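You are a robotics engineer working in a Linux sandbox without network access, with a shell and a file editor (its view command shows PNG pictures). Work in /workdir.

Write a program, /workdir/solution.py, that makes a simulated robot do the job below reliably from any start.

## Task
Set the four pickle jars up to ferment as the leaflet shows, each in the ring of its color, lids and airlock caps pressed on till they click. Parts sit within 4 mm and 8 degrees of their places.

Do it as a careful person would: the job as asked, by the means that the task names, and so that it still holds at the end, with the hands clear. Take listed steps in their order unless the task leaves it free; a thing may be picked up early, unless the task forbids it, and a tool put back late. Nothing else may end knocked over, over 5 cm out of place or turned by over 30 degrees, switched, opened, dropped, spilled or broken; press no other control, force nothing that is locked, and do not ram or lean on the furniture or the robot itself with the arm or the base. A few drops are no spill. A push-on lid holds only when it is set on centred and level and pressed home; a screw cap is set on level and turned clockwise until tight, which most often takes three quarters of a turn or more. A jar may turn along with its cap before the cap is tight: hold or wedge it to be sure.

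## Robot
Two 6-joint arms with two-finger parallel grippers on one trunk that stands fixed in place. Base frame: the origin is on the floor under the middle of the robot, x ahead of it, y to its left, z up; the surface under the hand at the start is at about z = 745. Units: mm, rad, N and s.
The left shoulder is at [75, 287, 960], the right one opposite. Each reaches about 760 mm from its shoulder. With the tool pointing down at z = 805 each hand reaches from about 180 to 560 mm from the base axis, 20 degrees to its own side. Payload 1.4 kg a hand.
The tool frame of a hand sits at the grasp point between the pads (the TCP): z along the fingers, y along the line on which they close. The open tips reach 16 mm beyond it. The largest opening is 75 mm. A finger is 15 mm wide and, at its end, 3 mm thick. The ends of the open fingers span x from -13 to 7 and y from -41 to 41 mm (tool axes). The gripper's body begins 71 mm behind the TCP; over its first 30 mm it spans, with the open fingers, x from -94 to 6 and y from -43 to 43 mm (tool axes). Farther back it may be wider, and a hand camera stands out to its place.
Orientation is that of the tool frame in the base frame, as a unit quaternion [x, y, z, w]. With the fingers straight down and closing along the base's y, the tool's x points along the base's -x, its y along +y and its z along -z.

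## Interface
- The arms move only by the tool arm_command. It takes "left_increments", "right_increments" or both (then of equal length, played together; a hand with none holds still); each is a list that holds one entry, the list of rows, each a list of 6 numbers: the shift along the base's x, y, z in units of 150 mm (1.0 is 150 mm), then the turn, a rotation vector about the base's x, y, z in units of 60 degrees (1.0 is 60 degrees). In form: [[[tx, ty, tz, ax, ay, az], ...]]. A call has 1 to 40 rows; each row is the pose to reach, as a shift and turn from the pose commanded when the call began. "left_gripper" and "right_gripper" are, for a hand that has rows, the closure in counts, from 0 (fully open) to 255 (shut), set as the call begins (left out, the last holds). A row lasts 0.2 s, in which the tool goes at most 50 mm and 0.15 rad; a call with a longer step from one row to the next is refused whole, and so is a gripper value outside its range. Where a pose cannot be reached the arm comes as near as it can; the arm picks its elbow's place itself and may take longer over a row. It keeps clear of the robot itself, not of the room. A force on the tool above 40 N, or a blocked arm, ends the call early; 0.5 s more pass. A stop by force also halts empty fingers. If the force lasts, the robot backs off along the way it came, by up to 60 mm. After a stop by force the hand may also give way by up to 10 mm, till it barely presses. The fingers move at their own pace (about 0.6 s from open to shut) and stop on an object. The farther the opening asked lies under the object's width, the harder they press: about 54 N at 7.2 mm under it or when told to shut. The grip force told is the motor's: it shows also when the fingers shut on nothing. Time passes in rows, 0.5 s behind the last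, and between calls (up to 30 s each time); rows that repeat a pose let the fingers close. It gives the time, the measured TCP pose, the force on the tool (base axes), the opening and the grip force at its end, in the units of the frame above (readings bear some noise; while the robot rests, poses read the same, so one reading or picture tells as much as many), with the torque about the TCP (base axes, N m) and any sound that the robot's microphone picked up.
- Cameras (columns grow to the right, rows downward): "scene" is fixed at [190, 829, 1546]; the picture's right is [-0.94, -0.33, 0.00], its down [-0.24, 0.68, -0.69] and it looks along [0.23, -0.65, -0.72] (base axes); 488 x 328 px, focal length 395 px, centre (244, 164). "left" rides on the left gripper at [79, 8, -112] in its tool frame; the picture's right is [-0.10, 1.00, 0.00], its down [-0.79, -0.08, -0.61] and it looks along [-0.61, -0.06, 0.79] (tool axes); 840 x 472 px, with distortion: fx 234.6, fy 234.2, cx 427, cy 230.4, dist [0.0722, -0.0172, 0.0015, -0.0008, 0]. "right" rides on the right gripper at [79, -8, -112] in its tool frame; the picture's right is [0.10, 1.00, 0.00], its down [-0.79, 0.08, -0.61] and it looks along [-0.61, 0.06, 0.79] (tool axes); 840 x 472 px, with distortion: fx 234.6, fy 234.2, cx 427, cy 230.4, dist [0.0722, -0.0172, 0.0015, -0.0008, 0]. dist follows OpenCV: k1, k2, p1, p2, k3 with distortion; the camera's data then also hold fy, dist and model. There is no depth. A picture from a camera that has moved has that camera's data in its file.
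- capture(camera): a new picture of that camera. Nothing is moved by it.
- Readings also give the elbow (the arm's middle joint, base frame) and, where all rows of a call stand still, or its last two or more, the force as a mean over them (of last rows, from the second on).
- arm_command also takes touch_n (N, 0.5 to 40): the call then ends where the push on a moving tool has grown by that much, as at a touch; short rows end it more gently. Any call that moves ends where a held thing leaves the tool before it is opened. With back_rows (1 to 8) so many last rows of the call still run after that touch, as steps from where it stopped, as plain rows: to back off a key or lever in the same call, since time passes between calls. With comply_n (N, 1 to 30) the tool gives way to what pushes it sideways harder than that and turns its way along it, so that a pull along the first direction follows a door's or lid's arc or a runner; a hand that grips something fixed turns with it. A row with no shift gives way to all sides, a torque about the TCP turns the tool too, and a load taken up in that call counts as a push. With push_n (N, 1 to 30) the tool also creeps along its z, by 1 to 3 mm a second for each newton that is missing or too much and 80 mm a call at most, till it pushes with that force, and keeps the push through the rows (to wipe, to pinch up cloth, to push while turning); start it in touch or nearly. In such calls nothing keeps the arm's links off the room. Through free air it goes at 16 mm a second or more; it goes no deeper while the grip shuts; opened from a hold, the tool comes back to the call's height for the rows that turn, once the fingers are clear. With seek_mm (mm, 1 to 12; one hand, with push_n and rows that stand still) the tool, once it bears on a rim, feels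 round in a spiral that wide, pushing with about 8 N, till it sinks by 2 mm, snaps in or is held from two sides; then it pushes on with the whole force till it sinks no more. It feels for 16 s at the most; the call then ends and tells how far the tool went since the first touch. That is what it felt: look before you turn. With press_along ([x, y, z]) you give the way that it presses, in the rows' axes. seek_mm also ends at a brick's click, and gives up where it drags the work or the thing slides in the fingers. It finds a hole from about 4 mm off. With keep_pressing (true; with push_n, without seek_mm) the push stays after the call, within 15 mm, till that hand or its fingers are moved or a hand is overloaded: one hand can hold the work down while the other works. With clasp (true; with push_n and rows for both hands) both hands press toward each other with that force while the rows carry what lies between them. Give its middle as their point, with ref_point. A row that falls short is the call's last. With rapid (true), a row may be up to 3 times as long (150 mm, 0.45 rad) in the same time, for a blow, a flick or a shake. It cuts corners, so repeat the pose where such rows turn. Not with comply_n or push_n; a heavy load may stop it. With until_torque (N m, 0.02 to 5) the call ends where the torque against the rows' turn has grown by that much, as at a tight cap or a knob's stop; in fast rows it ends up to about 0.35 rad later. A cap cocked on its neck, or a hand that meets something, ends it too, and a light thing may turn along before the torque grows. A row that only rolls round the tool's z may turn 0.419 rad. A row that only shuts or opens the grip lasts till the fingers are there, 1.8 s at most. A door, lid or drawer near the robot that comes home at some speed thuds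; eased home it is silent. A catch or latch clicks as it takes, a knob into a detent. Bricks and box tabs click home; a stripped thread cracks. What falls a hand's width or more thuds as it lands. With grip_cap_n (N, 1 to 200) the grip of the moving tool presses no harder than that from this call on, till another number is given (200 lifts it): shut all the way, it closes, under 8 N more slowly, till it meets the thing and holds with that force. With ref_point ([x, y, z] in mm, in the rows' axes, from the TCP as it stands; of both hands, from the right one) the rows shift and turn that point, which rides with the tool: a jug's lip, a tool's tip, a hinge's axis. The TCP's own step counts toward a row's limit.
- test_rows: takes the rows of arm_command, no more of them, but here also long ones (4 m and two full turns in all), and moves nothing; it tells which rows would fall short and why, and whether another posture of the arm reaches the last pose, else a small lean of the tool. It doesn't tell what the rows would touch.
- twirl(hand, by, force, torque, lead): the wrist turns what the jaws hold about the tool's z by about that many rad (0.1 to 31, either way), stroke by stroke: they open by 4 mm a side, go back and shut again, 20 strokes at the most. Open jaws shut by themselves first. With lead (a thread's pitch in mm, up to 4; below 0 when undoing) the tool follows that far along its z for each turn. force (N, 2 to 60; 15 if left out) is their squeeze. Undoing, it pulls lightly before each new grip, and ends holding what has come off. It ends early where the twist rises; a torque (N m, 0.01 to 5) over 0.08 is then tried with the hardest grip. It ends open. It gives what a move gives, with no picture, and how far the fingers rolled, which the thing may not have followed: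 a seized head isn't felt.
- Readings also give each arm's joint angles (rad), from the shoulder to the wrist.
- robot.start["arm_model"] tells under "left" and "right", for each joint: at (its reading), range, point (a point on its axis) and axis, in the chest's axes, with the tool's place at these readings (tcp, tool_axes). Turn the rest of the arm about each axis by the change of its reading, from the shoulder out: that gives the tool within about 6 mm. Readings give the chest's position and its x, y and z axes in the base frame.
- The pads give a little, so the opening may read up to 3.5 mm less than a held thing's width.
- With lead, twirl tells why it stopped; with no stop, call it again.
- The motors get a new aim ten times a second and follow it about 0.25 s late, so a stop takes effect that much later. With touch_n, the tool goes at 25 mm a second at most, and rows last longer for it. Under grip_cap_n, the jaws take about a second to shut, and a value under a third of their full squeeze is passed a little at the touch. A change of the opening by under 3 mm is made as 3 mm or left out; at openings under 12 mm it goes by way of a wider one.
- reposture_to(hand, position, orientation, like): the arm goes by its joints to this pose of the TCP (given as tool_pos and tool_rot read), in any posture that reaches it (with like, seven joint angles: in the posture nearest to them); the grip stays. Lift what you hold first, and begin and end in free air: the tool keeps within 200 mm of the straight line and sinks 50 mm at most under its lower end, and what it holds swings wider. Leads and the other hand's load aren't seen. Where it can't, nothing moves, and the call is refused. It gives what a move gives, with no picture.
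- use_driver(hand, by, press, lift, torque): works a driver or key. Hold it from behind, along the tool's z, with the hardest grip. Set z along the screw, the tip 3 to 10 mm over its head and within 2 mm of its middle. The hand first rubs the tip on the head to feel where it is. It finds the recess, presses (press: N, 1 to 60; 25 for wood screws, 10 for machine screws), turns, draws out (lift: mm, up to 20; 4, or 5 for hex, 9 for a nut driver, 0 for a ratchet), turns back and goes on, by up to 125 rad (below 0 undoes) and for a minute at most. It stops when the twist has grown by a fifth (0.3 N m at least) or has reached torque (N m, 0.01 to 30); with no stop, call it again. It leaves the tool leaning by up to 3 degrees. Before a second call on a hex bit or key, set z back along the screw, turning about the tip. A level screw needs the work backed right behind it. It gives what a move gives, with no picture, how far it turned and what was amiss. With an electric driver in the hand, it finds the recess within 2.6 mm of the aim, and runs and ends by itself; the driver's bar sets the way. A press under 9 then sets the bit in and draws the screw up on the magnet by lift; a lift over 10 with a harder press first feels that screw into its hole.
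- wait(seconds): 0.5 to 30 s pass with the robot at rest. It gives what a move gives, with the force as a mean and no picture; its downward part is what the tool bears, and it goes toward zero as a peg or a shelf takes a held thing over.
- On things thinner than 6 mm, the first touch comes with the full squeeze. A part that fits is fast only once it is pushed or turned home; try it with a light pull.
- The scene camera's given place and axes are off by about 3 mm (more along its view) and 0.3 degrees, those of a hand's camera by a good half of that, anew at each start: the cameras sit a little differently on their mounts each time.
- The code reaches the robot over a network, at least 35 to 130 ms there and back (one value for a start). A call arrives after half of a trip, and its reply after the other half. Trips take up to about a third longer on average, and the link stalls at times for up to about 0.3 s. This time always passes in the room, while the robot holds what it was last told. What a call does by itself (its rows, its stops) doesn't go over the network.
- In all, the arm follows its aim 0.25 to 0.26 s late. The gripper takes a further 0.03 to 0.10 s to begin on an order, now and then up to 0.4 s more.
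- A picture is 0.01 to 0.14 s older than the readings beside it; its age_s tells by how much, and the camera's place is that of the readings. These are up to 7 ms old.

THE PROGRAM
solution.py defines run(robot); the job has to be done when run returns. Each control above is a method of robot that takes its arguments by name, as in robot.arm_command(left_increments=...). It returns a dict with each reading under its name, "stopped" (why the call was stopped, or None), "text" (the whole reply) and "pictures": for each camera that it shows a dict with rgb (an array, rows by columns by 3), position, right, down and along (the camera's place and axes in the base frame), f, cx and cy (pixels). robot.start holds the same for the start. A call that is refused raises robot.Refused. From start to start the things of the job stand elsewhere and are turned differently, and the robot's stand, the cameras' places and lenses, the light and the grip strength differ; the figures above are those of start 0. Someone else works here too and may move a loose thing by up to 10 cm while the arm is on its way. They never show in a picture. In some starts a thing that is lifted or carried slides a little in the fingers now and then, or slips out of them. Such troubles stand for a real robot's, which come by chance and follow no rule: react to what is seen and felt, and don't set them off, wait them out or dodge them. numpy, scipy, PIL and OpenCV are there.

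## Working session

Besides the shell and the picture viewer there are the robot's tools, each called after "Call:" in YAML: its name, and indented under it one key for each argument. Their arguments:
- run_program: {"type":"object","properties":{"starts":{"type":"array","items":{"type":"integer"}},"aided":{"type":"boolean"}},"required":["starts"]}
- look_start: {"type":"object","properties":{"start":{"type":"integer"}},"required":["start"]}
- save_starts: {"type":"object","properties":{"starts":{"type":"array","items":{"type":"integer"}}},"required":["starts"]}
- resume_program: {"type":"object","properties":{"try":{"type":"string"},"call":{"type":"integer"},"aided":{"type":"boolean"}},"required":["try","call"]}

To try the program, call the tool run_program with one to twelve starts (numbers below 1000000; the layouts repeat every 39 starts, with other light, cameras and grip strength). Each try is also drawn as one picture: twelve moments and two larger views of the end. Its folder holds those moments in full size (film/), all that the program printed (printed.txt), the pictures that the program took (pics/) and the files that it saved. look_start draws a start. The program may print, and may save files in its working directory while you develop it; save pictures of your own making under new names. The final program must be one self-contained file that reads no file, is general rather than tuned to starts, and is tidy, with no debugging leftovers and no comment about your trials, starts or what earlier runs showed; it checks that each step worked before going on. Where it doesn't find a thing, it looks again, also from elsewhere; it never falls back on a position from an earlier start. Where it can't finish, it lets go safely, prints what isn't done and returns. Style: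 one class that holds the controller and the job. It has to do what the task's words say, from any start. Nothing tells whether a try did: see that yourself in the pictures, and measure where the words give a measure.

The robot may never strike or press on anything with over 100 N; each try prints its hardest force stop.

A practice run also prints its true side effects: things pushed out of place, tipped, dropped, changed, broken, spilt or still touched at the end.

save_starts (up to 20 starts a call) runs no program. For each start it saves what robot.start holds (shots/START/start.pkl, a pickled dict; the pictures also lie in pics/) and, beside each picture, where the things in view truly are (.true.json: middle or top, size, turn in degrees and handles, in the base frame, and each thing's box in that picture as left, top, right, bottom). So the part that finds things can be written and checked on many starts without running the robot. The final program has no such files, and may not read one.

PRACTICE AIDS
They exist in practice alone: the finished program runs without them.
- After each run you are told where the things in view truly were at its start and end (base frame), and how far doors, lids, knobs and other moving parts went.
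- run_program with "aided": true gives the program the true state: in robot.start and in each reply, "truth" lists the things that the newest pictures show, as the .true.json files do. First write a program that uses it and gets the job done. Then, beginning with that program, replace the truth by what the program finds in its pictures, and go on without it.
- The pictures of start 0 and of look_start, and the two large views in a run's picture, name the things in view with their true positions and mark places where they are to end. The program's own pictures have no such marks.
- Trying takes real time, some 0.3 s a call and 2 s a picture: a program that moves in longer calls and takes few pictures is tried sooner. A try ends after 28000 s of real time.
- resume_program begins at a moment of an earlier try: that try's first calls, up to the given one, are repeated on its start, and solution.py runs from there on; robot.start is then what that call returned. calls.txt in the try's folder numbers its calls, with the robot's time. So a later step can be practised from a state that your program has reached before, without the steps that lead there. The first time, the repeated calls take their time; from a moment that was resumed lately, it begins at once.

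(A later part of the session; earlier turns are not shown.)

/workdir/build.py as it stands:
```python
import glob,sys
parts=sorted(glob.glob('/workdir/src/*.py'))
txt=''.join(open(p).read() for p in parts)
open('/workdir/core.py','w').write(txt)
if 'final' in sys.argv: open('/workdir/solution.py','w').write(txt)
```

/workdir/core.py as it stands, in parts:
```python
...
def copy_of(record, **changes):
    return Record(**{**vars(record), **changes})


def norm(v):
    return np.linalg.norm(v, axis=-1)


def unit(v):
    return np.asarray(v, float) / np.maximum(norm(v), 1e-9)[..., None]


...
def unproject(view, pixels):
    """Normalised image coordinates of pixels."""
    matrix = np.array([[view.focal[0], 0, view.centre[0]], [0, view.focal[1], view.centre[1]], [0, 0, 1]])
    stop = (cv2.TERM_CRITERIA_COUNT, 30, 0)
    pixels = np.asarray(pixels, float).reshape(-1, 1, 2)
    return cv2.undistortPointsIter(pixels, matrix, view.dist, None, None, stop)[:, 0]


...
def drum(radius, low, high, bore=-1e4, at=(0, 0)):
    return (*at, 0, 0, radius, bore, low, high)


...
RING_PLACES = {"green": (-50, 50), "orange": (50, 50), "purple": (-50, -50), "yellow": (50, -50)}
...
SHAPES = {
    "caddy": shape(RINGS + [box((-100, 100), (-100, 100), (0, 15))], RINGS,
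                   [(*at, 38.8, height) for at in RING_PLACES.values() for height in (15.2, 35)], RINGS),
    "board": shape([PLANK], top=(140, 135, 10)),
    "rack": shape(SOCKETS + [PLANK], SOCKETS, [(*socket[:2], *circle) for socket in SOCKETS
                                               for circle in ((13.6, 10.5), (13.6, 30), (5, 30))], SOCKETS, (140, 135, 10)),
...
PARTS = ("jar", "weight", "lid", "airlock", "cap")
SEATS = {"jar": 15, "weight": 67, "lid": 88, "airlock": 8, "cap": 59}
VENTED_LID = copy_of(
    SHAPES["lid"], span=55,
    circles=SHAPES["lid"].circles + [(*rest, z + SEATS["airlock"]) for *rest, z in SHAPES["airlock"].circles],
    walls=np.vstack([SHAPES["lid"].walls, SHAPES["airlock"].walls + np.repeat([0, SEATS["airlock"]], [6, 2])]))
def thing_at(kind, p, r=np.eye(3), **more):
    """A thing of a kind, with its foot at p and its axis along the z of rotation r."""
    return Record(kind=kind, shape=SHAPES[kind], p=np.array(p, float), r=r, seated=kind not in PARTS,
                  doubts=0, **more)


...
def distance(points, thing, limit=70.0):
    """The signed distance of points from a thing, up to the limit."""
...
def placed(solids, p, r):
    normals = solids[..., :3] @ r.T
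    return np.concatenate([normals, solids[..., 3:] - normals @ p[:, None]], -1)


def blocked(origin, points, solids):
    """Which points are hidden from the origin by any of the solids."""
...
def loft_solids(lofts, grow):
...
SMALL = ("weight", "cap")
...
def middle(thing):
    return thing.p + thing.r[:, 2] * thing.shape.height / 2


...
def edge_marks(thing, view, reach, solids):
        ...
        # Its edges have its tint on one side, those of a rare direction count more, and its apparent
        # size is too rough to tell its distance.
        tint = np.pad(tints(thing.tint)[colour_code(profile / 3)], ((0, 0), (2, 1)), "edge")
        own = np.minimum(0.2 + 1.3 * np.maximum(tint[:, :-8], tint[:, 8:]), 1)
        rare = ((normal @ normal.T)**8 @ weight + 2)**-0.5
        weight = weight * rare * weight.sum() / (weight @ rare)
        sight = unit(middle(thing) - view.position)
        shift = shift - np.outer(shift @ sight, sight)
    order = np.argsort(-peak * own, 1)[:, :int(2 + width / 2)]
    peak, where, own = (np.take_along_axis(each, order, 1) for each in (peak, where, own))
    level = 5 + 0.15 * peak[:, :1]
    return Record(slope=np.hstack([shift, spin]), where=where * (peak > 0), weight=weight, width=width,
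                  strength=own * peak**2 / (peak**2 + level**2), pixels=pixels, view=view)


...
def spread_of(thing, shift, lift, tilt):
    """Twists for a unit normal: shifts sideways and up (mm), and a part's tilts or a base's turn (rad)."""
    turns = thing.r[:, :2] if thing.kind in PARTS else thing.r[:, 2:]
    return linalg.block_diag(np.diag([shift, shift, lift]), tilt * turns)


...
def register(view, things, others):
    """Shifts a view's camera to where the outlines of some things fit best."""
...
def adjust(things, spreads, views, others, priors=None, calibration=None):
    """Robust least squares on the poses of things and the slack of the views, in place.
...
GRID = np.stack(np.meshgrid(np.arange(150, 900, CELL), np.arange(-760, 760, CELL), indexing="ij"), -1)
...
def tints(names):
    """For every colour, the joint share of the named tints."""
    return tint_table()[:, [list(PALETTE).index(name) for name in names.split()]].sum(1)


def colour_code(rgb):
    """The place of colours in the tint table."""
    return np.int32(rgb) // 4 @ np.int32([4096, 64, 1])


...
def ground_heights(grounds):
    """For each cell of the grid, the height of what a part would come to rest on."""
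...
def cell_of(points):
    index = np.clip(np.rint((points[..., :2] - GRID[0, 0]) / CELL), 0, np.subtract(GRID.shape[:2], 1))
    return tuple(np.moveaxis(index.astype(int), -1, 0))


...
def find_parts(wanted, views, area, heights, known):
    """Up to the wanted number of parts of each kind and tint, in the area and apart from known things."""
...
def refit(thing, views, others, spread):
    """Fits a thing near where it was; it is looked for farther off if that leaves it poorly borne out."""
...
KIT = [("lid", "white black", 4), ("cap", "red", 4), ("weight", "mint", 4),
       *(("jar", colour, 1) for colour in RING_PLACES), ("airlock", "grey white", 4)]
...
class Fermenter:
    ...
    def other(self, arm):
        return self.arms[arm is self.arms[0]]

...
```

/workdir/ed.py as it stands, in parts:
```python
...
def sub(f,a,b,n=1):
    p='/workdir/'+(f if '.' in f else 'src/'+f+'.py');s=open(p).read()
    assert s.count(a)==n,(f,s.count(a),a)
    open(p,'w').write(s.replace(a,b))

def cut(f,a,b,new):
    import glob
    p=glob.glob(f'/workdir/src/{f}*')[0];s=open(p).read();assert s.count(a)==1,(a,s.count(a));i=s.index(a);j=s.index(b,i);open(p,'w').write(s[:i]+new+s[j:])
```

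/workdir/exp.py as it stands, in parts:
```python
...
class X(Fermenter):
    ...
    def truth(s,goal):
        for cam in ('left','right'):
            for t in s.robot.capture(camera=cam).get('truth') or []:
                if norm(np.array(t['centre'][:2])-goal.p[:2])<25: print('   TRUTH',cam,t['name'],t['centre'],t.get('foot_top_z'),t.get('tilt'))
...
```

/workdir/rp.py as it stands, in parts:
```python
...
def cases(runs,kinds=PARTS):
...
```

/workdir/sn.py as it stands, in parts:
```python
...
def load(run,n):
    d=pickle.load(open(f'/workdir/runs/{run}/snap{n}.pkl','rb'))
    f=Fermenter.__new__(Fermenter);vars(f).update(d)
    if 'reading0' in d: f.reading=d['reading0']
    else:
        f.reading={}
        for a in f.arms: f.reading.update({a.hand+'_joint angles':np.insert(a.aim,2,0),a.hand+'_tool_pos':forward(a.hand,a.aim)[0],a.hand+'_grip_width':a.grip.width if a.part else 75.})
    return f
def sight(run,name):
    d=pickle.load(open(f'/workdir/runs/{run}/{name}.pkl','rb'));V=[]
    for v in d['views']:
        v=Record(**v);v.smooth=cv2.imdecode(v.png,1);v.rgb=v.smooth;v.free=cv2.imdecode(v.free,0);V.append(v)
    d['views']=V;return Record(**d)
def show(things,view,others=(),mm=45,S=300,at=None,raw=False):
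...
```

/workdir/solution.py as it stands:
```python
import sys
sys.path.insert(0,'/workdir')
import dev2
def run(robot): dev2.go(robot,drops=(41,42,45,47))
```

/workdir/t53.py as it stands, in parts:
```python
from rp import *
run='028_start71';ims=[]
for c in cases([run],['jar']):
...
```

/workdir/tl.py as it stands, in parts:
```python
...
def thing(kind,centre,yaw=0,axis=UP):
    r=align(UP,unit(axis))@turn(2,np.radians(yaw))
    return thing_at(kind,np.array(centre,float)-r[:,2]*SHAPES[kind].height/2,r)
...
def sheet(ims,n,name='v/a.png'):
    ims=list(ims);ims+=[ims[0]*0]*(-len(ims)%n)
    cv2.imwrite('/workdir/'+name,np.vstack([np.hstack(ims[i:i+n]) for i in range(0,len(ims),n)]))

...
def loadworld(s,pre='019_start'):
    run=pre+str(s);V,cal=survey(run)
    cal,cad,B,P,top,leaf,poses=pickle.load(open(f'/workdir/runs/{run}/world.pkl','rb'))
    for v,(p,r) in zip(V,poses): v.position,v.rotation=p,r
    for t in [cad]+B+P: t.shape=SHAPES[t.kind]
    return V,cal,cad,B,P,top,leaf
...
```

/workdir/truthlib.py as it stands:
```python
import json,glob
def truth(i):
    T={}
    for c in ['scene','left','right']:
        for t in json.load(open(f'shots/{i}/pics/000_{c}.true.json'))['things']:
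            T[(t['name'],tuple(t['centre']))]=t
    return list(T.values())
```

View /workdir/v/a.png

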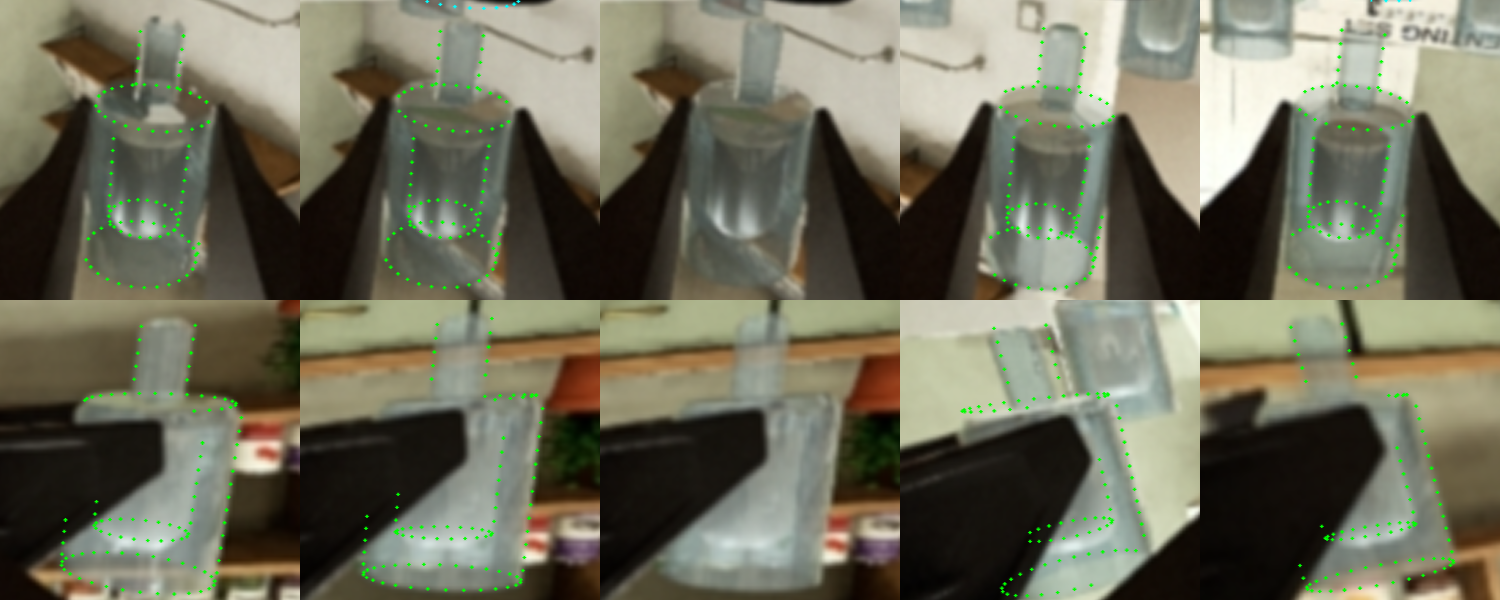

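```bash
cd /workdir; cat rp.py; cat st.py; cat t52.py | head -30; python3 st.py runs/028_start* runs/029_start* | tail -12
```

```text
# replay of sight_load dumps: cases(runs) yields records with fresh views/things and the true part-minus-stack offset
from sn import *
import glob,copy,re
def cases(runs,kinds=PARTS):
    for run in runs:
        err={a.hand:a.error for a in load(run,sorted(int(f.split('snap')[1][:-4]) for f in glob.glob(f'runs/{run}/snap*.pkl'))[1]).arms}
        first=False
        for l in open(f'runs/{run}/log.txt'):
            m=re.match(r'\d+ (FETCH|TAKE) (\w+)',l)
            if m: first=True;kind=m[2]
            m=re.match(r'    load (\d+)',l)
            if not m: continue
            f,first=first,False
            if kind not in kinds: continue
            d=sight(run,'sight'+m[1]);idx=[next(i for i,t in enumerate(d.things) if t is x) for x in d.focus]
            for v in d.views:
                p,r=camera_pose(v,err[v.hand]);v.hands=placed(v.hands,p-v.position,np.eye(3)) if v is d.views[1] else v.hands;v.position,v.rotation=p,r
            for t in d.old: t.shape=SHAPES[t.kind]
            part,base=(d.old[i] for i in idx);tr=None
            A=np.array([t['centre'] for t in d.truth]);N=[t['name'] for t in d.truth]
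            def near(p,ok,lim):
                k=[i for i,n in enumerate(N) if ok(n) and norm(A[i]-p)<lim];return A[min(k,key=lambda i:norm(A[i]-p))] if k else None
            tp=near(middle(part),lambda n:n.endswith(kind),30)
            if kind=='jar':
                c=[t for t in d.truth if t['name'].endswith('caddy')]
                if c and tp is not None:
                    a=np.radians([v for k,v in c[0].items() if 'yaw' in k or 'turn' in k or 'deg' in k][0])
                    P=[np.array(c[0]['centre'])+turn(2,a)@[x,y,0] for x in(-50,50) for y in(-50,50)];q=min(P,key=lambda q:norm((q-tp)[:2]));tr=tp-[*q[:2],809]
            else:
                tj=near(np.r_[base.p[:2],809],lambda n:n.endswith('jar'),30)
                if tp is not None and tj is not None: tr=tp-[*tj[:2],dict(weight=839,lid=861,airlock=886,cap=913)[kind]]
            yield Record(run=run,n=int(m[1]),first=f,views=d.views,things=d.old,part=part,base=base,truth=tr,kind=kind,was=d.focus)
if __name__=='__main__':
    runs=[r[5:] for r in sorted(glob.glob('runs/027_start*'))]
    C=list(cases(runs));print(len(C),{k:(sum(c.kind==k for c in C),sum(c.kind==k and c.truth is not None for c in C)) for k in PARTS})
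    d=sight(runs[0],'sight%d'%C[0].n);print(d.truth[0])
import sys,re,glob,collections
C=collections.defaultdict(list)
for f in sys.argv[1:]:
    kind=None
    for l in open(f+'/log.txt'):
        m=re.match(r'\d+ DELIVER (\w+)',l)
        if m: kind=m[1];C[kind].append('')
        elif kind and l.startswith('    load'): C[kind][-1]+='.'
        elif kind and l.startswith('    pressed'): C[kind][-1]+='+' if 'True' in l else 'X'
for k,v in C.items(): print(k,' '.join(v))
from rp import *
import core,time
# replay find_load on dumps
run=sys.argv[1]
for c in cases([run],['jar']):
    if c.n not in map(int,sys.argv[2:]): continue
    for V in (c.views[:1],c.views):
        f=Fermenter.__new__(Fermenter);v=c.views[0];err=load(run,48).arms[v.hand=='right'].error
        f.grips_well=lambda *a:c.n<100;f.tool=lambda a:true_pose(v.hand,err,v.q,v.lag);part=copy_of(c.part);arm=Record(part=part,grip=0);SH=[]
        def refit(t,*a):
            r=_r(t,*a);SH.append(int(r*100));return r
        _r=core.refit;core.refit=refit;t=time.time()
        f.find_load(arm,V,[t for t in c.things if t is not c.part],(1.5,1.5,0.035));core.refit=_r
        print(c.n,len(V),sorted(SH)[-6:],middle(part),middle(part)-middle(c.part),np.degrees(apart(part,c.part)[1]).round(),'%.1fs'%(time.time()-t))
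jar ...+ ...+ .+ ..+ ..+ ...+ ..+ ..+ .....+ ....+ ..+ ..+ .....+ ......+ ....+ ...+ ......+ ...X.. ...X. ....+ ..+ ...+ ...X.. ..X ..+ .....+ ...+ ..+ ..+ .....+ .........+ . . ... . .. . . ... ...... ... ....+ .....X..+ ..+ ...+ ....+ ......+  .....+  ...+ ...+ ...+ ...+ ...+ ...+  ...+  ...+ ....+ ....+ ...+ .....X...+ ...X...+ ...+ ..+ ....+ ......+ ...........+ ...+ ....+ .......+ .....+ ...+
weight ..+ ..+ .+ ...+ .+ ..+ ..+ ..+ .+ ..+ ..+ ..+ ..+ ..+ ..+ ..+ ..+ ....+ ..+ ...+ ...+ ...+ ....+ .+ ..+ ..+ ..+ .+ ....+ ...+  ....+ ..+ ...+ ...+   ..+  .....+ ...+ .....+ ...+ ...+ ....+ ....+ ..+ ...+ ...+ ...+ ...+ ..+
lid ..+ ..+ ...+ .+ .+ ..+ ..+ ..+ ...+ .+ ..+ ..+ ..+ ..+ ...+ ...+ ..+ ...+ ...+ ..X..+ ..+ ...+ .+ .+ ..+ ......+ ..+ .+ ....+  .....+  ...+ ..+ ...+  ..+ ...+ ...+ ..+ ...+ ...+ ...+ ...+ ..+ ..+ ...+ ....+ ...+ ...+ ...+
airlock ..+ ..+ .+ ...+ ...+ ..+ .+ ...+ .+ .+ ..+ ..+ ..+ ...+ ..+ ..+ ...+ ..+ .......+ ....+ ...X. ..X.X.X.X.X.X.X.X .X.X..X.X.X.X.X.X .X...X..X.X.X.X ...X..X.X.X.X.X .X.X.X.X.X.X.X.X.X ...+ ...+ ..X..X.X.X.+ .....+ ...+ ..+  ..+ ...+  ..+ ...+ .....+ ....+ ..+ ....+ ...+ ... .......X..X..X.. ..X...X..X..X.. ...+ ...+ ...+ ..+ ..+ ....+ ......+
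cap ..+ ...+ .+ ...+ ...+ .+ ...+ ..+ ..+ .+ ..+ ..+ .....+ ..+ ...+ ..+ ..+ ...+ ..+ ..+ ... ...+ ...X.X.+ ..+ ..+ ..+ ....+  ..+ ..+  ...+ ....+ ...+ ...+ ...+ ...+ ... ...+ ....+ ...+ ...+
```

```bash
cd /workdir; cat > t56.py <<'E'
from rp import *
import core
def sl(c,var):
    views=[copy_of(v) for v in c.views];things=copy.deepcopy(c.things);ip,ib=[next(i for i,t in enumerate(c.things) if t is x) for x in(c.part,c.base)]
    part,gb=things[ip],things[ib]
    base=copy_of(gb,shape=VENTED_LID if part.kind=='cap' else gb.shape)
    level,others=thing_at(base.kind,base.p),[t for t in things if t is not gb]
    spreads=(1.5,1.5,0.02 if part.kind in SMALL else 0.035),(1.5,0.5,0.008)
    near=[t for t in others if t.seated and t.kind in('lid','caddy','jar')]
    if var=='A': register(views[1],[base,part],others+[base])
    if var=='B': register(views[1],[base,part]+near,others+[base])
    if var=='C':
        for v in views: register(v,[base]+near+([part] if v is views[1] else []),others+[base]) if v is views[1] else 0
        adjust([copy_of(t) for t in near+[base]],[spread_of(t,0.7,0.3,0.002) for t in near+[base]],views[1:],[part])
    s1=refit(part,views,others+[base],spreads[0]);s2=refit(base,views,others,spreads[1])
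    adjust([part,base],[spread_of(t,*s) for t,s in zip((part,base),spreads)],views,others,[part,level])
    g=base.p+base.r[:,2]*SEATS[part.kind]
    return (middle(part)-g)[:2]-c.truth[:2],s1,s2
if __name__=='__main__':
  runs=sys.argv[2:];R=[]
  for c in cases(runs,sys.argv[1].split(',')):
    if c.truth is None: continue
    o=[sl(c,v) for v in 'ABC'];R.append([norm(x[0]) for x in o])
    el=unit(c.views[1].position-c.base.p)[2]
    if max(R[-1])>1.6: print(c.run,c.n,c.kind,'el %.2f'%el,' | '.join('%s %d %d'%(x[0].round(1),100*x[1],100*x[2]) for x in o))
  R=np.array(R);print(len(R),'median',np.median(R,0),'p90',np.percentile(R,90,axis=0),'>2',(R>2).sum(0))
E
OMP_NUM_THREADS=1 python3 t56.py airlock 029_start65 029_start71 029_start45 029_start47 028_start46 028_start59 028_start92 028_start40 2>&1 | tail -60 | cut -c1-150
```

```text
029_start65 523 airlock el 0.39 [-0.5  3.6] 45 54 | [-0.5  3.9] 45 54 | [-0.5  3.1] 47 56
029_start65 526 airlock el 0.39 [1.8 4.3] 49 56 | [1.9 4. ] 49 58 | [1.9 4. ] 47 62
029_start65 529 airlock el 0.39 [3.9 6.2] 50 60 | [4.2 5.6] 50 61 | [4.3 5.4] 50 62
029_start65 533 airlock el 0.18 [5.7 5.4] 43 54 | [5.8 5.4] 43 56 | [5.7 5.3] 43 56
029_start65 536 airlock el 0.18 [2.5 7.5] 41 54 | [4.5 4.7] 41 57 | [4.5 4.8] 41 56
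029_start65 539 airlock el 0.18 [1.2 9. ] 42 58 | [1.1 9. ] 42 59 | [0.9 9. ] 43 60
029_start65 542 airlock el 0.18 [0.4 9.7] 42 52 | [0.2 9.3] 43 57 | [0.2 9.4] 43 55
029_start65 545 airlock el 0.17 [ 0.1 10.1] 42 51 | [-0.   9.8] 43 51 | [-0.6 10.5] 41 52
029_start65 548 airlock el 0.17 [-0.3 10.1] 39 49 | [-1.2  9.5] 41 53 | [-4.4  6. ] 45 52
029_start65 551 airlock el 0.17 [ 0.5 10.1] 42 47 | [-4.3  6.6] 45 48 | [-4.3  6.9] 45 48
029_start65 556 airlock el 0.17 [-2.9  5.8] 53 41 | [-0.4  0.9] 45 51 | [-0.3  1.1] 46 50
029_start65 559 airlock el 0.17 [-4.3  6.7] 49 48 | [-4.2  6.4] 46 47 | [-4.2  6.7] 46 47
029_start65 564 airlock el 0.17 [-3.   4.4] 50 45 | [-3.9  5.3] 51 47 | [-2.7  4.3] 49 45
029_start65 567 airlock el 0.17 [-4.   5.7] 50 47 | [-3.9  5.7] 50 47 | [-3.8  5.6] 49 49
029_start65 572 airlock el 0.17 [-3.7  5. ] 50 48 | [-3.8  5. ] 51 47 | [-3.7  5. ] 49 48
029_start65 575 airlock el 0.17 [-4.7  5.9] 52 48 | [-4.5  5.5] 53 50 | [-4.7  5.9] 52 50
029_start65 579 airlock el 0.18 [-5.3  3.5] 45 44 | [-4.6  2.7] 43 43 | [-3.6  2.1] 43 43
029_start65 582 airlock el 0.18 [-6.5  4.2] 43 48 | [-6.4  4.3] 43 46 | [-5.9  4. ] 43 47
029_start65 587 airlock el 0.18 [-4.3  2.3] 48 44 | [-4.2  2.5] 49 44 | [-5.5  3.1] 50 45
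029_start65 590 airlock el 0.18 [-6.4  3.6] 44 48 | [-6.2  3.8] 45 50 | [-6.4  2.9] 45 50
029_start65 593 airlock el 0.18 [-6.5  3.8] 43 47 | [-5.9  3.4] 44 50 | [-5.5  3.3] 43 49
029_start65 598 airlock el 0.18 [-5.6  3.7] 49 42 | [-5.6  3.8] 49 42 | [-5.6  3.7] 50 42
029_start65 601 airlock el 0.18 [-6.4  2.4] 44 49 | [-6.2  3.8] 44 48 | [-5.9  3.5] 44 51
029_start65 609 airlock el 0.18 [-3.4  1. ] 44 49 | [-0.   0.4] 43 50 | [-0.   0.4] 43 49
029_start65 617 airlock el 0.18 [-4.8  2.2] 46 52 | [-5.4  3.6] 46 49 | [ 0.6 -0.8] 45 48
028_start59 443 airlock el 0.39 [1.7 1.7] 51 75 | [2.  1.9] 54 77 | [2.1 2. ] 54 76
028_start92 419 airlock el 0.41 [-1.2 -1.2] 54 69 | [-1.1 -1.3] 54 70 | [-1.1 -1.3] 53 71
028_start92 422 airlock el 0.40 [-1.3 -1.5] 53 69 | [-1.4 -1.4] 51 70 | [-1.3 -1.5] 51 70
125 median [0.71 0.68 0.66] p90 [7.15 6.86 6.74] >2 [26 24 23]
```

```bash
cd /workdir; cat > t57.py <<'E'
from sn import *
run=sys.argv[1];ims=[[],[]]
for n in sys.argv[2:]:
    d=sight(run,'sight'+n.rstrip('r'))
    at=(d.focus[0].p+d.focus[-1].p)/2+[0,0,15]
    for k,v in enumerate(d.views): ims[k].append(show(d.focus,v,d.things,mm=65,S=400,at=at,raw=n.endswith('r')));print(n,v.position-at)
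sheet(ims[0]+ims[1],len(ims[0]))
E
OMP_NUM_THREADS=1 python3 t57.py 029_start65 523 529 539 650
```

```text
523 [-133.87  -30.75  -17.2 ]
523 [-63.81 270.87  74.36]
529 [-139.61  -32.96  -25.59]
529 [-62.37 272.13  88.04]
539 [-107.34  -99.5   -21.77]
539 [-128.85  199.7    11.65]
650 [-135.63  -32.05  -29.86]
650 [-76.85 282.7   15.5 ]
```

View /workdir/v/a.png

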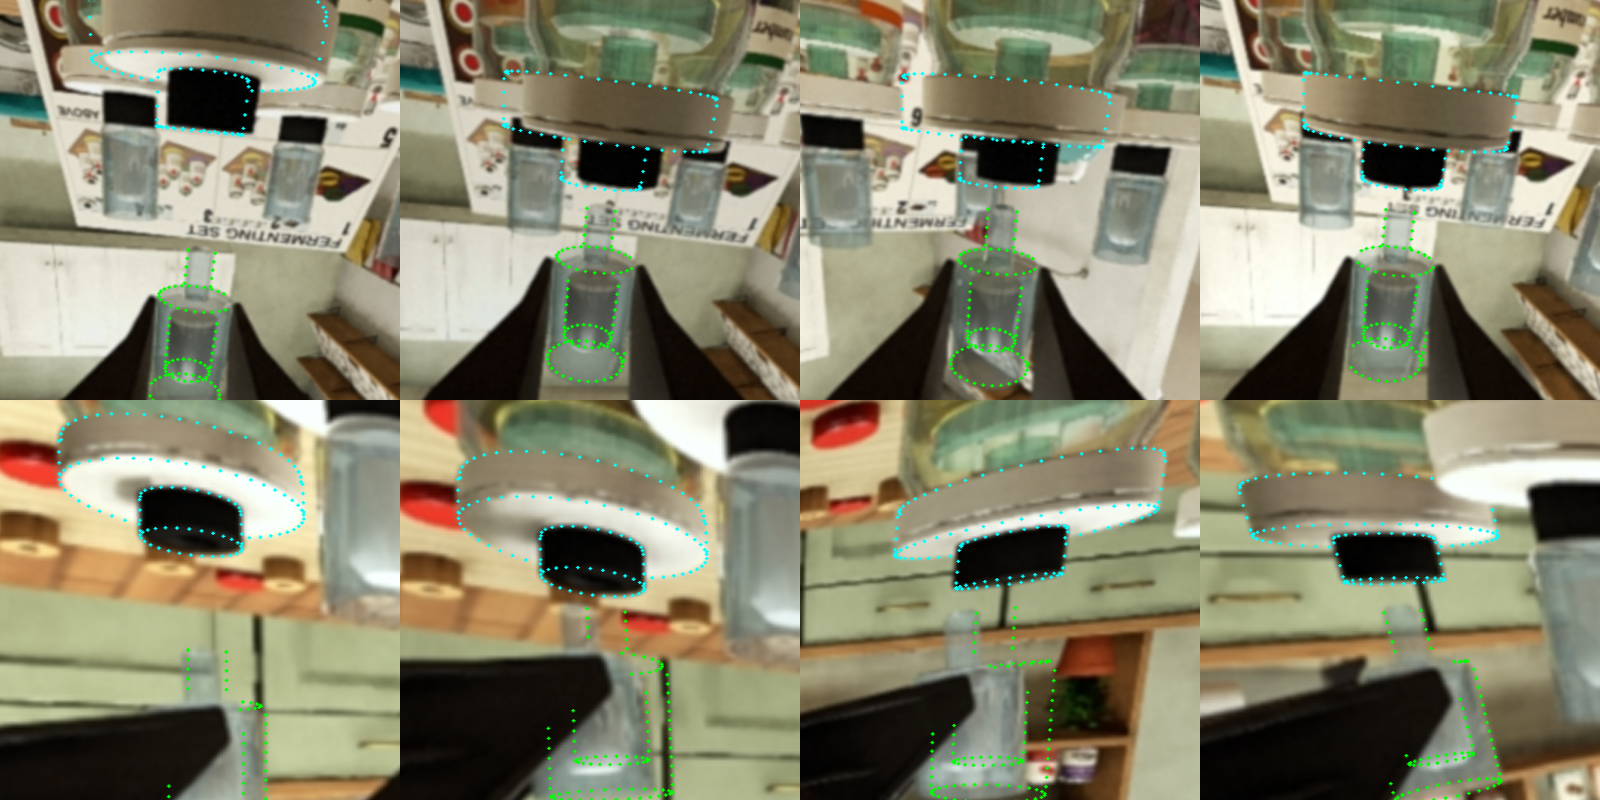

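```bash
cd /workdir; cat > t58.py <<'E'
from rp import *
import core,inspect
src=inspect.getsource(core.edge_marks)
src=src.replace("    order = np.argsort","""    if thing.kind in OPT.get('rare',()):
        rare = ((normal @ normal.T)**8 @ weight + 2)**-OPT.get('pow',0.5)
        weight = weight * rare * weight.sum() / (weight @ rare)
    if thing.kind=='airlock' and OPT.get('stem'):
        weight = weight * np.where((points-thing.p)@thing.r[:,2]<16,OPT['stem'],1)
    order = np.argsort""")
core.OPT={};exec(src,vars(core))
def sl(c,opt,seed):
    core.OPT.clear();core.OPT.update(opt)
    views=[copy_of(v) for v in c.views];things=copy.deepcopy(c.things);ip,ib=[next(i for i,t in enumerate(c.things) if t is x) for x in(c.part,c.base)]
    part,gb=things[ip],things[ib]
    if seed:
        rs=np.random.default_rng(seed+c.n);part.p=part.p+rs.normal(0,[1.3,1.3,0.7])
        if gb.kind!='caddy': gb.p=gb.p+rs.normal(0,[1.5,1.5,0.3])
    base=copy_of(gb,shape=VENTED_LID if part.kind=='cap' else gb.shape)
    level,others=thing_at(base.kind,base.p),[t for t in things if t is not gb]
    spreads=(1.5,1.5,0.02 if part.kind in SMALL else 0.035),(opt.get('bs',1.5),0.5,0.008)
    near=[t for t in others if t.seated and t.kind in('lid','caddy','jar')] if opt.get('near') else []
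    if opt.get('own'):
        refit(part,views[:1],others+[base],(1.5,1.5,0.01));refit(base,views[:1],others,spreads[1])
    register(views[1],[base,part]+near,others+[base])
    s1=refit(part,views,others+[base],spreads[0]);s2=refit(base,views,others,spreads[1])
    if opt.get('twice'):
        register(views[1],[base,part]+near,others+[base]);s1=refit(part,views,others+[base],spreads[0])
    adjust([part,base],[spread_of(t,*s) for t,s in zip((part,base),spreads)],views,others,[part,level])
    g=base.p+base.r[:,2]*SEATS[part.kind] if base.kind!='caddy' else min((base.p+base.r@[*a,0] for a in RING_PLACES.values()),key=lambda q:norm(q-part.p))
    return (middle(part)-g)[:2]-c.truth[:2],s1,s2
if __name__=='__main__':
  OPTS=eval(sys.argv[2]);runs=sys.argv[3:] or [r[5:] for r in sorted(glob.glob('runs/02[89]_start*'))];R=[];H=[];k=0
  for c in cases(runs,sys.argv[1].split(',')):
    if c.truth is None or c.run=='028_start65' or c.run=='028_start71': continue
    hard=c.run=='029_start65' and c.kind=='airlock' and c.n>520
    if hard and c.n not in(523,644,647,650): continue
    k+=1
    if not hard and k%2: continue
    for seed in range(6) if hard else (0,1):
        (H if hard else R).append([seed]+[norm(sl(c,o,seed)[0]) for o in OPTS])
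  R=np.array(R)
  for s in (0,1):
    X=R[R[:,0]==s,1:];print(s,len(X),'median',np.median(X,0),'p90',np.percentile(X,90,axis=0),'>2',(X>2).sum(0))
  if H: H=np.array(H)[:,1:];print('hard',len(H),np.median(H,0),(H>2).sum(0))
E
export OMP_NUM_THREADS=1; (time python3 t58.py airlock "[{},dict(rare=['lid']),dict(rare=['lid'],stem=3),dict(rare=['lid','airlock'],stem=3),dict(rare=['lid'],stem=3,own=1),dict(rare=['lid'],stem=3,twice=1),dict(rare=['lid'],pow=0.8,stem=3,bs=2.2)]" > o1.txt 2>&1 &
python3 t58.py lid "[{},dict(rare=['lid']),dict(rare=['lid','jar']),dict(rare=['lid'],own=1),dict(rare=['lid'],twice=1),dict(rare=['lid'],near=1)]" > o2.txt 2>&1; wait); cat o1.txt o2.txt
```

```text
0 59 median [0.58 0.57 0.55 0.58 0.57 0.54 0.57] p90 [1.19 1.16 1.12 1.14 1.11 1.16 1.12] >2 [2 2 1 2 2 2 2]
1 59 median [0.61 0.65 0.62 0.6  0.58 0.55 0.57] p90 [1.61 1.62 1.45 1.27 1.12 1.14 1.67] >2 [6 6 2 1 1 3 3]
hard 24 [0.58 0.58 0.58 0.55 0.51 0.57 0.59] [7 5 5 4 0 5 3]
0 29 median [1.17 1.09 1.12 1.04 1.08 0.94] p90 [1.69 1.68 1.69 1.74 1.64 1.71] >2 [1 0 0 1 0 1]
1 29 median [1.18 1.11 1.17 1.01 1.14 0.88] p90 [2.52 2.44 1.77 1.45 2.51 1.61] >2 [4 4 2 0 4 1]
real	1m26.416s
user	1m25.189s
sys	0m0.445s
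```

```bash
cd /workdir; export OMP_NUM_THREADS=1; O="[{},dict(own=1),dict(rare=['lid','airlock','jar'],stem=3),dict(rare=['lid'],stem=3,own=1),dict(rare=['lid','airlock','jar'],stem=3,own=1),dict(rare=['lid','airlock','jar'],stem=2,own=1,near=1)]"; sed -i 's/if not hard and k%2: continue/if not hard and k%2 and c.kind=="airlock": continue/; s/else (0,1):/else (0,1,2):/; s/for s in (0,1):/for s in (0,1,2):/' t58.py; (for k in airlock cap weight; do echo $k; python3 t58.py $k "$O"; done > o1.txt 2>&1 &
for k in lid jar; do echo $k; python3 t58.py $k "$O"; done > o2.txt 2>&1; wait); cat o1.txt o2.txt
```

```text
airlock
0 59 median [0.58 0.56 0.58 0.57 0.57 0.57] p90 [1.19 1.26 1.14 1.11 1.08 1.33] >2 [2 3 2 2 2 3]
1 59 median [0.61 0.58 0.6  0.58 0.58 0.52] p90 [1.61 1.17 1.27 1.12 1.03 1.19] >2 [6 3 1 1 0 2]
2 59 median [0.6  0.57 0.66 0.6  0.61 0.58] p90 [2.01 1.13 1.48 1.03 1.22 1.35] >2 [6 2 4 1 1 3]
hard 24 [0.58 0.61 0.55 0.51 0.52 0.68] [7 1 4 0 0 0]
cap
0 24 median [0.57 0.66 0.63 0.64 0.64 0.64] p90 [0.9  0.91 0.97 0.98 0.98 0.95] >2 [0 0 0 0 0 0]
1 24 median [0.73 0.52 0.63 0.59 0.59 0.57] p90 [1.76 0.83 2.13 0.9  0.9  0.83] >2 [2 0 3 0 0 0]
2 24 median [0.63 0.56 0.67 0.49 0.49 0.61] p90 [1.58 0.93 1.49 0.96 0.96 1.08] >2 [2 0 1 0 0 0]
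weight
0 112 median [0.87 0.84 0.86 0.84 0.83 0.77] p90 [1.47 1.47 1.44 1.47 1.48 1.44] >2 [1 0 3 0 1 2]
1 112 median [0.97 0.91 0.97 0.91 0.86 0.85] p90 [1.77 1.57 1.84 1.57 1.53 1.52] >2 [7 4 9 4 3 2]
2 112 median [0.87 0.87 0.9  0.87 0.87 0.84] p90 [1.74 1.62 1.65 1.62 1.53 1.5 ] >2 [8 4 9 4 3 2]
lid
0 58 median [1.14 0.9  0.98 0.95 1.05 0.96] p90 [1.69 1.84 1.66 1.78 1.83 1.76] >2 [3 3 1 3 4 4]
1 58 median [1.01 0.96 0.96 0.98 0.91 0.86] p90 [2.03 1.82 1.89 1.78 1.65 1.53] >2 [6 5 5 4 3 2]
2 58 median [1.19 0.89 1.12 1.03 0.92 0.97] p90 [2.09 1.75 2.23 1.86 1.9  2.03] >2 [7 3 7 6 5 6]
jar
0 201 median [0.98 1.04 0.96 1.04 0.97 0.96] p90 [1.81 1.83 1.78 1.83 1.78 1.82] >2 [10 14  8 14 13 13]
1 201 median [1.05 1.03 1.   1.03 0.98 0.98] p90 [1.73 1.78 1.7  1.78 1.82 1.81] >2 [ 9 12  9 12 13 11]
2 201 median [1.   1.07 0.97 1.07 1.   0.94] p90 [1.73 1.83 1.72 1.83 1.83 1.73] >2 [ 7 13 10 13 13 12]
```

```bash
cd /workdir; cat > t59.py <<'E'
# detector regression over all first surveys
from sn import *
from truthlib import truth
import glob,core,os
def check(run,P,area):
    s=int(run.split('start')[1])%39;T=truth(s)[1:]
    A=np.array([t['centre'] for t in T]);M=np.array([middle(p) for p in P]);K=[t['name'].split()[-1] for t in T]
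    D=norm(A[:,None]-M)+1000*np.array([[p.kind!=k for p in P] for k in K]);j=D.argmin(1);ok=D.min(1)<40
    z=A[:,0]+1j*A[:,1];w=M[j,0]+1j*M[j,1];c=np.polyfit(z[ok],w[ok],1);res=np.abs(np.polyval(c,z)-w)
    tl=[np.degrees(np.arccos(P[k].r[2,2])) for k in j]
    bad=[f"{k[:3]}({t['centre'][0]:.0f},{t['centre'][1]:.0f}):{r:.1f},{M[i,2]-t['centre'][2]:.0f},{a:.0f}/{t['tilt']}" for t,k,r,i,a in zip(T,K,res,j,tl) if r>2.5 or abs(a-t['tilt'])>6 or abs(M[i,2]-t['centre'][2])>3]
    return 'n%d '%len(P)+' '.join(bad)+' | a '+' '.join('%d/%d'%(100*p.match,100*p.support) for p in P if p.kind=='airlock')+' min '+' '.join(k[0]+'%d'%(100*min([p.support for p in P if p.kind==k] or [0])) for k in PARTS)
def world(run):
    if run.startswith('019'):
        V,cal,cad,B,P,top,leaf=loadworld(run.split('start')[1]);return V,cad,B,top,leaf
    d=sight(run,'survey48');ns=sorted(int(p.split('snap')[1][:-4]) for p in glob.glob(f'runs/{run}/snap*.pkl'))
    for t in d.things+d.boards: t.shape=SHAPES[t.kind]
    return d.views,d.things[0],d.boards,d.area,load(run,[n for n in ns if n>=48][0]).fixtures[1]
RUNS=[r[5:] for r in sorted(glob.glob('runs/019_start*')+glob.glob('runs/02[789]_start*')+glob.glob('runs/0[3-9]?_start*')+['runs/024_start53','runs/024_start72']) if os.path.exists(r+'/survey48.pkl') or '019' in r]
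if __name__=='__main__':
  runs=RUNS[int(sys.argv[1])::2] if sys.argv[1] in '01' else sys.argv[1:]
  for run in runs:
    V,cad,B,area,leaf=world(run);t=time.time()
    P=find_parts(KIT,V,area,leaf,ground_heights([cad]+B),[cad]+B)
    print(run,'%.0fs'%(time.time()-t),check(run,P,area),flush=True)
E
cat > /tmp/e.py <<'E'
from ed import sub,cut
sub('50_find','''def mask_hands(view):''','''def unhidden(view, solids):
    """A mask of the pixels in which none of the solids shows."""
    width, height = view.size
    pixels = np.mgrid[4:height:8, 4:width:8][::-1].reshape(2, -1).T
    rays = np.c_[unproject(view, pixels), np.ones(len(pixels))] @ view.rotation.T
    hidden = blocked(view.position, view.position + 900 * rays, solids).reshape(height // 8, -1)
    return np.uint8(cv2.resize(np.float32(hidden), (width, height)) < 0.02)


def mask_hands(view):''')
cut('50_find','''    width, height = view.size
    pixels = np.mgrid[4:height:8, 4:width:8][::-1].reshape(2, -1).T
    rays = np.c_[unproject(view, pixels), np.ones(len(pixels))] @ view.rotation.T
    hidden = blocked(view.position, view.position + 900 * rays, view.hands)''','''

def colour_votes''','''    view.free = unhidden(view, view.hands)
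''')
sub('50_find','def find_parts(wanted, views, area, heights, known):','def find_parts(wanted, views, area, leaflet, heights, known):')
sub('50_find','''    for kind, tint, count in wanted:
        blur,''','''    paper = placed(loft_solids([np.array([(320, 0, 1, -210, 210), (0, 0, 1, -210, 210)])], 10), leaflet.p, leaflet.r)
    plain = [copy_of(view, free=view.free & unhidden(view, paper)) for view in views]
    for kind, tint, count in wanted:
        blur,''')
sub('50_find','shares = [colour_votes(views, np.dstack([GRID, terrain','shares = [colour_votes(plain, np.dstack([GRID, terrain')
sub('50_find','''            if part and all(norm(middle(part) - middle(other)) > 22 for other in others if other.kind in PARTS):''','''            if part and area[cell_of(middle(part))] and all(
                    norm(middle(part) - middle(other)) > 22 for other in others if other.kind in PARTS):''')
E
python3 /tmp/e.py 2>&1 || PYTHONPATH=. python3 /tmp/e.py; cat ed.py; python3 build.py; sed -n '/^def unhidden/,/^def colour_votes/p' core.py;  export OMP_NUM_THREADS=1; (timeout 560 python3 t59.py 0 > o1.txt 2>&1 & timeout 560 python3 t59.py 1 > o2.txt 2>&1; wait); sort o1.txt o2.txt | tee base_det.txt
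```

```text
import sys
def sub(f,a,b,n=1):
    p='/workdir/'+(f if '.' in f else 'src/'+f+'.py');s=open(p).read()
    assert s.count(a)==n,(f,s.count(a),a)
    open(p,'w').write(s.replace(a,b))

def cut(f,a,b,new):
    import glob
    p=glob.glob(f'/workdir/src/{f}*')[0];s=open(p).read();assert s.count(a)==1,(a,s.count(a));i=s.index(a);j=s.index(b,i);open(p,'w').write(s[:i]+new+s[j:])
def unhidden(view, solids):
    """A mask of the pixels in which none of the solids shows."""
    width, height = view.size
    pixels = np.mgrid[4:height:8, 4:width:8][::-1].reshape(2, -1).T
    rays = np.c_[unproject(view, pixels), np.ones(len(pixels))] @ view.rotation.T
    hidden = blocked(view.position, view.position + 900 * rays, solids).reshape(height // 8, -1)
    return np.uint8(cv2.resize(np.float32(hidden), (width, height)) < 0.02)


def mask_hands(view):
    """Gives a view the solids of both hands, and a mask of the pixels in which neither shows."""
    view.hands = np.concatenate([
        placed(loft_solids(hand_lofts(arm.hand, opening)[2 * (arm.hand == view.hand):], 1.5),
               *true_pose(arm.hand, arm.error, q)) for arm, q, opening in view.arms])
    view.free = unhidden(view, view.hands)


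def colour_votes(views, points, table):
019_start14 14s n20  | a 87/56 73/59 71/58 89/52 min j49 w56 l73 a52 c71
019_start16 13s n20  | a 88/58 89/56 66/64 70/58 min j62 w56 l75 a56 c77
019_start22 12s n20  | a 82/58 81/58 66/62 68/60 min j54 w64 l79 a58 c81
019_start23 12s n20  | a 74/57 74/55 64/54 68/52 min j52 w64 l68 a52 c70
019_start27 15s n20  | a 70/58 85/50 70/54 65/51 min j51 w60 l69 a50 c70
019_start32 15s n20  | a 76/61 73/62 83/57 68/61 min j56 w64 l79 a57 c75
019_start33 15s n20  | a 79/56 85/53 76/53 78/50 min j54 w58 l69 a50 c75
019_start37 13s n20  | a 77/64 75/59 74/58 83/55 min j57 w69 l79 a55 c75
019_start4 10s n20  | a 74/58 70/58 81/54 71/57 min j54 w56 l78 a54 c78
019_start7 14s n20  | a 78/54 58/59 88/48 58/53 min j56 w53 l71 a48 c70
024_start53 11s n20 air(737,-427):16.2,-1,94/90 air(429,-582):2.9,-1,89/90 air(588,-507):3.0,-0,0/0 air(369,-508):2.9,0,0/0 lid(637,-357):2.5,-0,1/0 | a 68/60 69/59 72/53 63/49 min j51 w59 l78 a49 c72
024_start72 11s n20  | a 75/59 75/56 84/53 72/55 min j56 w60 l66 a53 c78
027_start43 11s n20  | a 61/57 56/59 57/57 68/49 min j49 w56 l76 a49 c78
027_start57 9s n20  | a 71/66 70/60 69/59 63/56 min j58 w54 l79 a56 c64
027_start61 8s n20 jar(671,258):0.9,-3,17/17 | a 84/58 71/60 80/57 66/60 min j53 w62 l79 a57 c79
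027_start62 13s n19 jar(489,528):107.0,25,20/90 | a 65/60 58/61 54/55 52/56 min j53 w61 l69 a55 c71
027_start66 9s n20  | a 75/63 81/59 70/60 67/58 min j61 w62 l74 a58 c75
028_start39 10s n20  | a 76/62 74/59 78/57 73/57 min j54 w66 l79 a57 c76
028_start40 12s n20  | a 85/56 74/57 81/54 76/53 min j59 w60 l77 a53 c67
028_start44 11s n20  | a 74/61 69/62 86/55 69/58 min j58 w65 l80 a55 c74
028_start46 16s n20  | a 78/58 73/53 70/53 82/45 min j56 w56 l72 a45 c76
028_start59 14s n20  | a 70/61 70/61 68/60 73/57 min j58 w54 l79 a57 c75
028_start65 13s n20  | a 74/56 68/57 68/56 79/51 min j58 w62 l77 a51 c66
028_start71 17s n20  | a 83/57 61/61 53/63 55/61 min j60 w58 l77 a57 c78
028_start92 14s n20  | a 86/55 70/58 69/57 86/49 min j53 w58 l72 a49 c73
029_start41 11s n20  | a 77/58 70/55 71/54 71/53 min j58 w66 l72 a53 c75
029_start42 12s n20  | a 74/60 71/60 73/59 71/59 min j55 w51 l77 a59 c78
029_start45 13s n20  | a 73/55 85/50 72/53 73/51 min j54 w62 l74 a50 c70
029_start47 13s n20  | a 77/56 72/57 78/55 64/55 min j58 w56 l77 a55 c74
029_start65 13s n20  | a 73/55 68/56 67/56 79/52 min j58 w63 l75 a52 c66
029_start71 15s n20  | a 83/58 59/61 53/64 53/62 min j61 w57 l77 a58 c77
029_start77 11s n20  | a 63/59 63/58 63/58 57/59 min j59 w68 l78 a58 c70
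```

```bash
cd /workdir; grep -n "WORLD\|!!" runs/027_start62/log.txt | cut -c1-900 | head -4; cat > /tmp/e.py <<'E'
from ed import sub,cut
cut('40_fit','''    if thing.kind in SMALL:
        # Its edges''','''    order = np.argsort(-peak''','''    if thing.kind in PARTS:
        # Edges of a rare direction count more.
        rare = ((normal @ normal.T)**8 @ weight + 2)**-0.5
        weight = weight * rare * weight.sum() / (weight @ rare)
    if thing.kind in SMALL:
        # Its edges have its tint on one side, and its apparent size is too rough to tell its distance.
        tint = np.pad(tints(thing.tint)[colour_code(profile / 3)], ((0, 0), (2, 1)), "edge")
        own = np.minimum(0.2 + 1.3 * np.maximum(tint[:, :-8], tint[:, 8:]), 1)
        sight = unit(middle(thing) - view.position)
        shift = shift - np.outer(shift @ sight, sight)
''')
sub('30_shapes','[drum(14.8, 20, 59), drum(4.7, 0, 15), drum(9, 26, 48)]),','[drum(14.8, 20, 59), drum(9, 26, 48)] + 3 * [drum(4.7, 0, 15)]),')
E
PYTHONPATH=. python3 /tmp/e.py; python3 build.py; export OMP_NUM_THREADS=1; (timeout 560 python3 t59.py 0 > o1.txt 2>&1 & timeout 560 python3 t59.py 1 > o2.txt 2>&1; wait); sort o1.txt o2.txt
```

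```text
2:WORLD 48 n 19 caddy [498.3  44.8 744.5] [0, 0, 0, 0] l(515,-244,767;0|77/77) l(516,-154,768;0|73/78) l(605,-245,767;1|73/73) l(674,-150,764;13|64/69) c(393,-176,761;0|94/83) c(450,-182,761;0|92/81) c(410,-230,761;0|93/80) c(367,-351,758;24|96/70) w(382,307,769;0|69/64) w(533,205,769;0|69/63) w(504,294,768;0|71/61) w(575,284,768;0|64/61) j(669,328,798;22|54/52) j(584,476,800;20|51/57) j(629,209,804;0|54/63) a(621,-395,775;0|65/59) a(638,-311,785;0|59/61) a(582,-334,785;0|54/55) a(521,-385,775;0|53/56)
40:!! Setback: no jar is to be seen within reach
45:WORLD 168 n 20 caddy [498.3  44.7 744.3] [1, 0, 1, 1] l(515,-244,767;0|77/77) l(516,-154,768;1|68/79) l(605,-245,768;1|71/73) l(674,-150,764;12|58/67) c(393,-176,761;0|84/81) c(450,-182,761;1|92/81) c(410,-230,761;1|93/83) c(367,-351,758;23|97/73) w(382,307,769;1|73/65) w(533,205,769;1|69/63) w(504,294,768;0|72/62) w(575,284,768;0|68/63) a(620,-395,775;0|68/59) a(638,-311,785;1|61/59) a(581,-334,785;1|57/56) a(521,-385,775;0|55/55) j(489,525,774;90|43/56)
123:!! Setback: stopped in row 8 (right hand): the arm was blocked; the commanded pose is now the measured one
019_start14 16s n20  | a 87/55 72/58 72/57 89/51 min j49 w56 l74 a51 c71
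019_start16 13s n20  | a 85/57 88/55 66/62 70/57 min j63 w56 l75 a55 c77
019_start22 15s n20 jar(671,258):0.8,-3,16/17 | a 82/57 81/57 66/61 68/59 min j54 w64 l79 a57 c81
019_start23 16s n20 jar(670,332):0.3,-3,22/20 | a 73/55 74/53 64/52 68/50 min j52 w64 l66 a50 c70
019_start27 17s n20  | a 70/56 85/49 70/54 65/51 min j51 w60 l69 a49 c70
019_start32 18s n20  | a 73/61 76/59 82/57 68/59 min j56 w64 l79 a57 c75
019_start33 17s n20  | a 78/56 86/53 76/53 78/52 min j54 w58 l70 a52 c75
019_start37 14s n20  | a 76/62 75/57 74/57 81/53 min j57 w69 l79 a53 c75
019_start4 12s n20  | a 74/58 80/55 71/57 71/56 min j54 w56 l77 a55 c78
019_start7 18s n20  | a 79/52 58/58 87/47 58/52 min j55 w53 l70 a47 c70
024_start53 16s n20 air(737,-427):16.7,0,96/90 air(429,-582):3.0,-1,89/90 air(588,-507):3.1,-0,1/0 air(369,-508):3.3,-0,1/0 | a 68/58 69/57 72/52 61/49 min j51 w59 l78 a49 c72
024_start72 16s n20  | a 75/58 84/51 75/54 72/54 min j56 w60 l67 a51 c78
027_start43 18s n20  | a 56/58 61/55 56/56 67/49 min j49 w56 l77 a49 c78
027_start57 15s n20  | a 70/64 70/59 69/58 63/55 min j58 w54 l79 a55 c64
027_start61 15s n20 jar(671,258):0.8,-3,17/17 | a 84/57 71/59 81/55 66/58 min j53 w62 l79 a55 c79
027_start62 19s n19 jar(489,528):106.9,25,20/90 | a 65/57 59/58 54/54 52/54 min j53 w61 l70 a54 c71
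027_start66 14s n20  | a 75/61 81/57 69/59 66/59 min j60 w62 l75 a57 c75
028_start39 14s n20  | a 75/60 73/60 79/55 73/57 min j54 w66 l79 a55 c76
028_start40 15s n20  | a 85/56 74/56 82/53 75/52 min j58 w60 l76 a52 c67
028_start44 14s n20  | a 73/60 69/62 85/54 69/57 min j58 w65 l80 a54 c74
028_start46 19s n20  | a 78/55 73/52 71/52 81/45 min j56 w56 l72 a45 c76
028_start59 18s n20  | a 70/60 70/59 69/59 73/56 min j57 w54 l79 a56 c75
028_start65 16s n20  | a 74/54 68/55 68/55 79/51 min j58 w62 l77 a51 c66
028_start71 23s n20  | a 83/57 60/59 54/61 54/61 min j60 w58 l77 a57 c78
028_start92 15s n20  | a 85/54 70/57 68/56 86/48 min j53 w58 l73 a48 c73
029_start41 14s n20  | a 77/57 70/53 70/52 71/51 min j58 w66 l72 a51 c75
029_start42 13s n20  | a 74/58 73/58 71/59 71/57 min j54 w51 l76 a57 c78
029_start45 14s n20  | a 72/54 72/52 85/48 73/50 min j53 w62 l73 a48 c70
029_start47 16s n20  | a 77/54 72/55 77/52 64/55 min j58 w56 l77 a52 c74
029_start65 16s n20  | a 67/56 73/53 69/54 78/50 min j58 w63 l75 a50 c66
029_start71 21s n20  | a 82/58 53/62 59/59 53/61 min j60 w57 l78 a58 c77
029_start77 15s n20  | a 63/57 63/57 63/57 57/58 min j59 w68 l78 a57 c70
```

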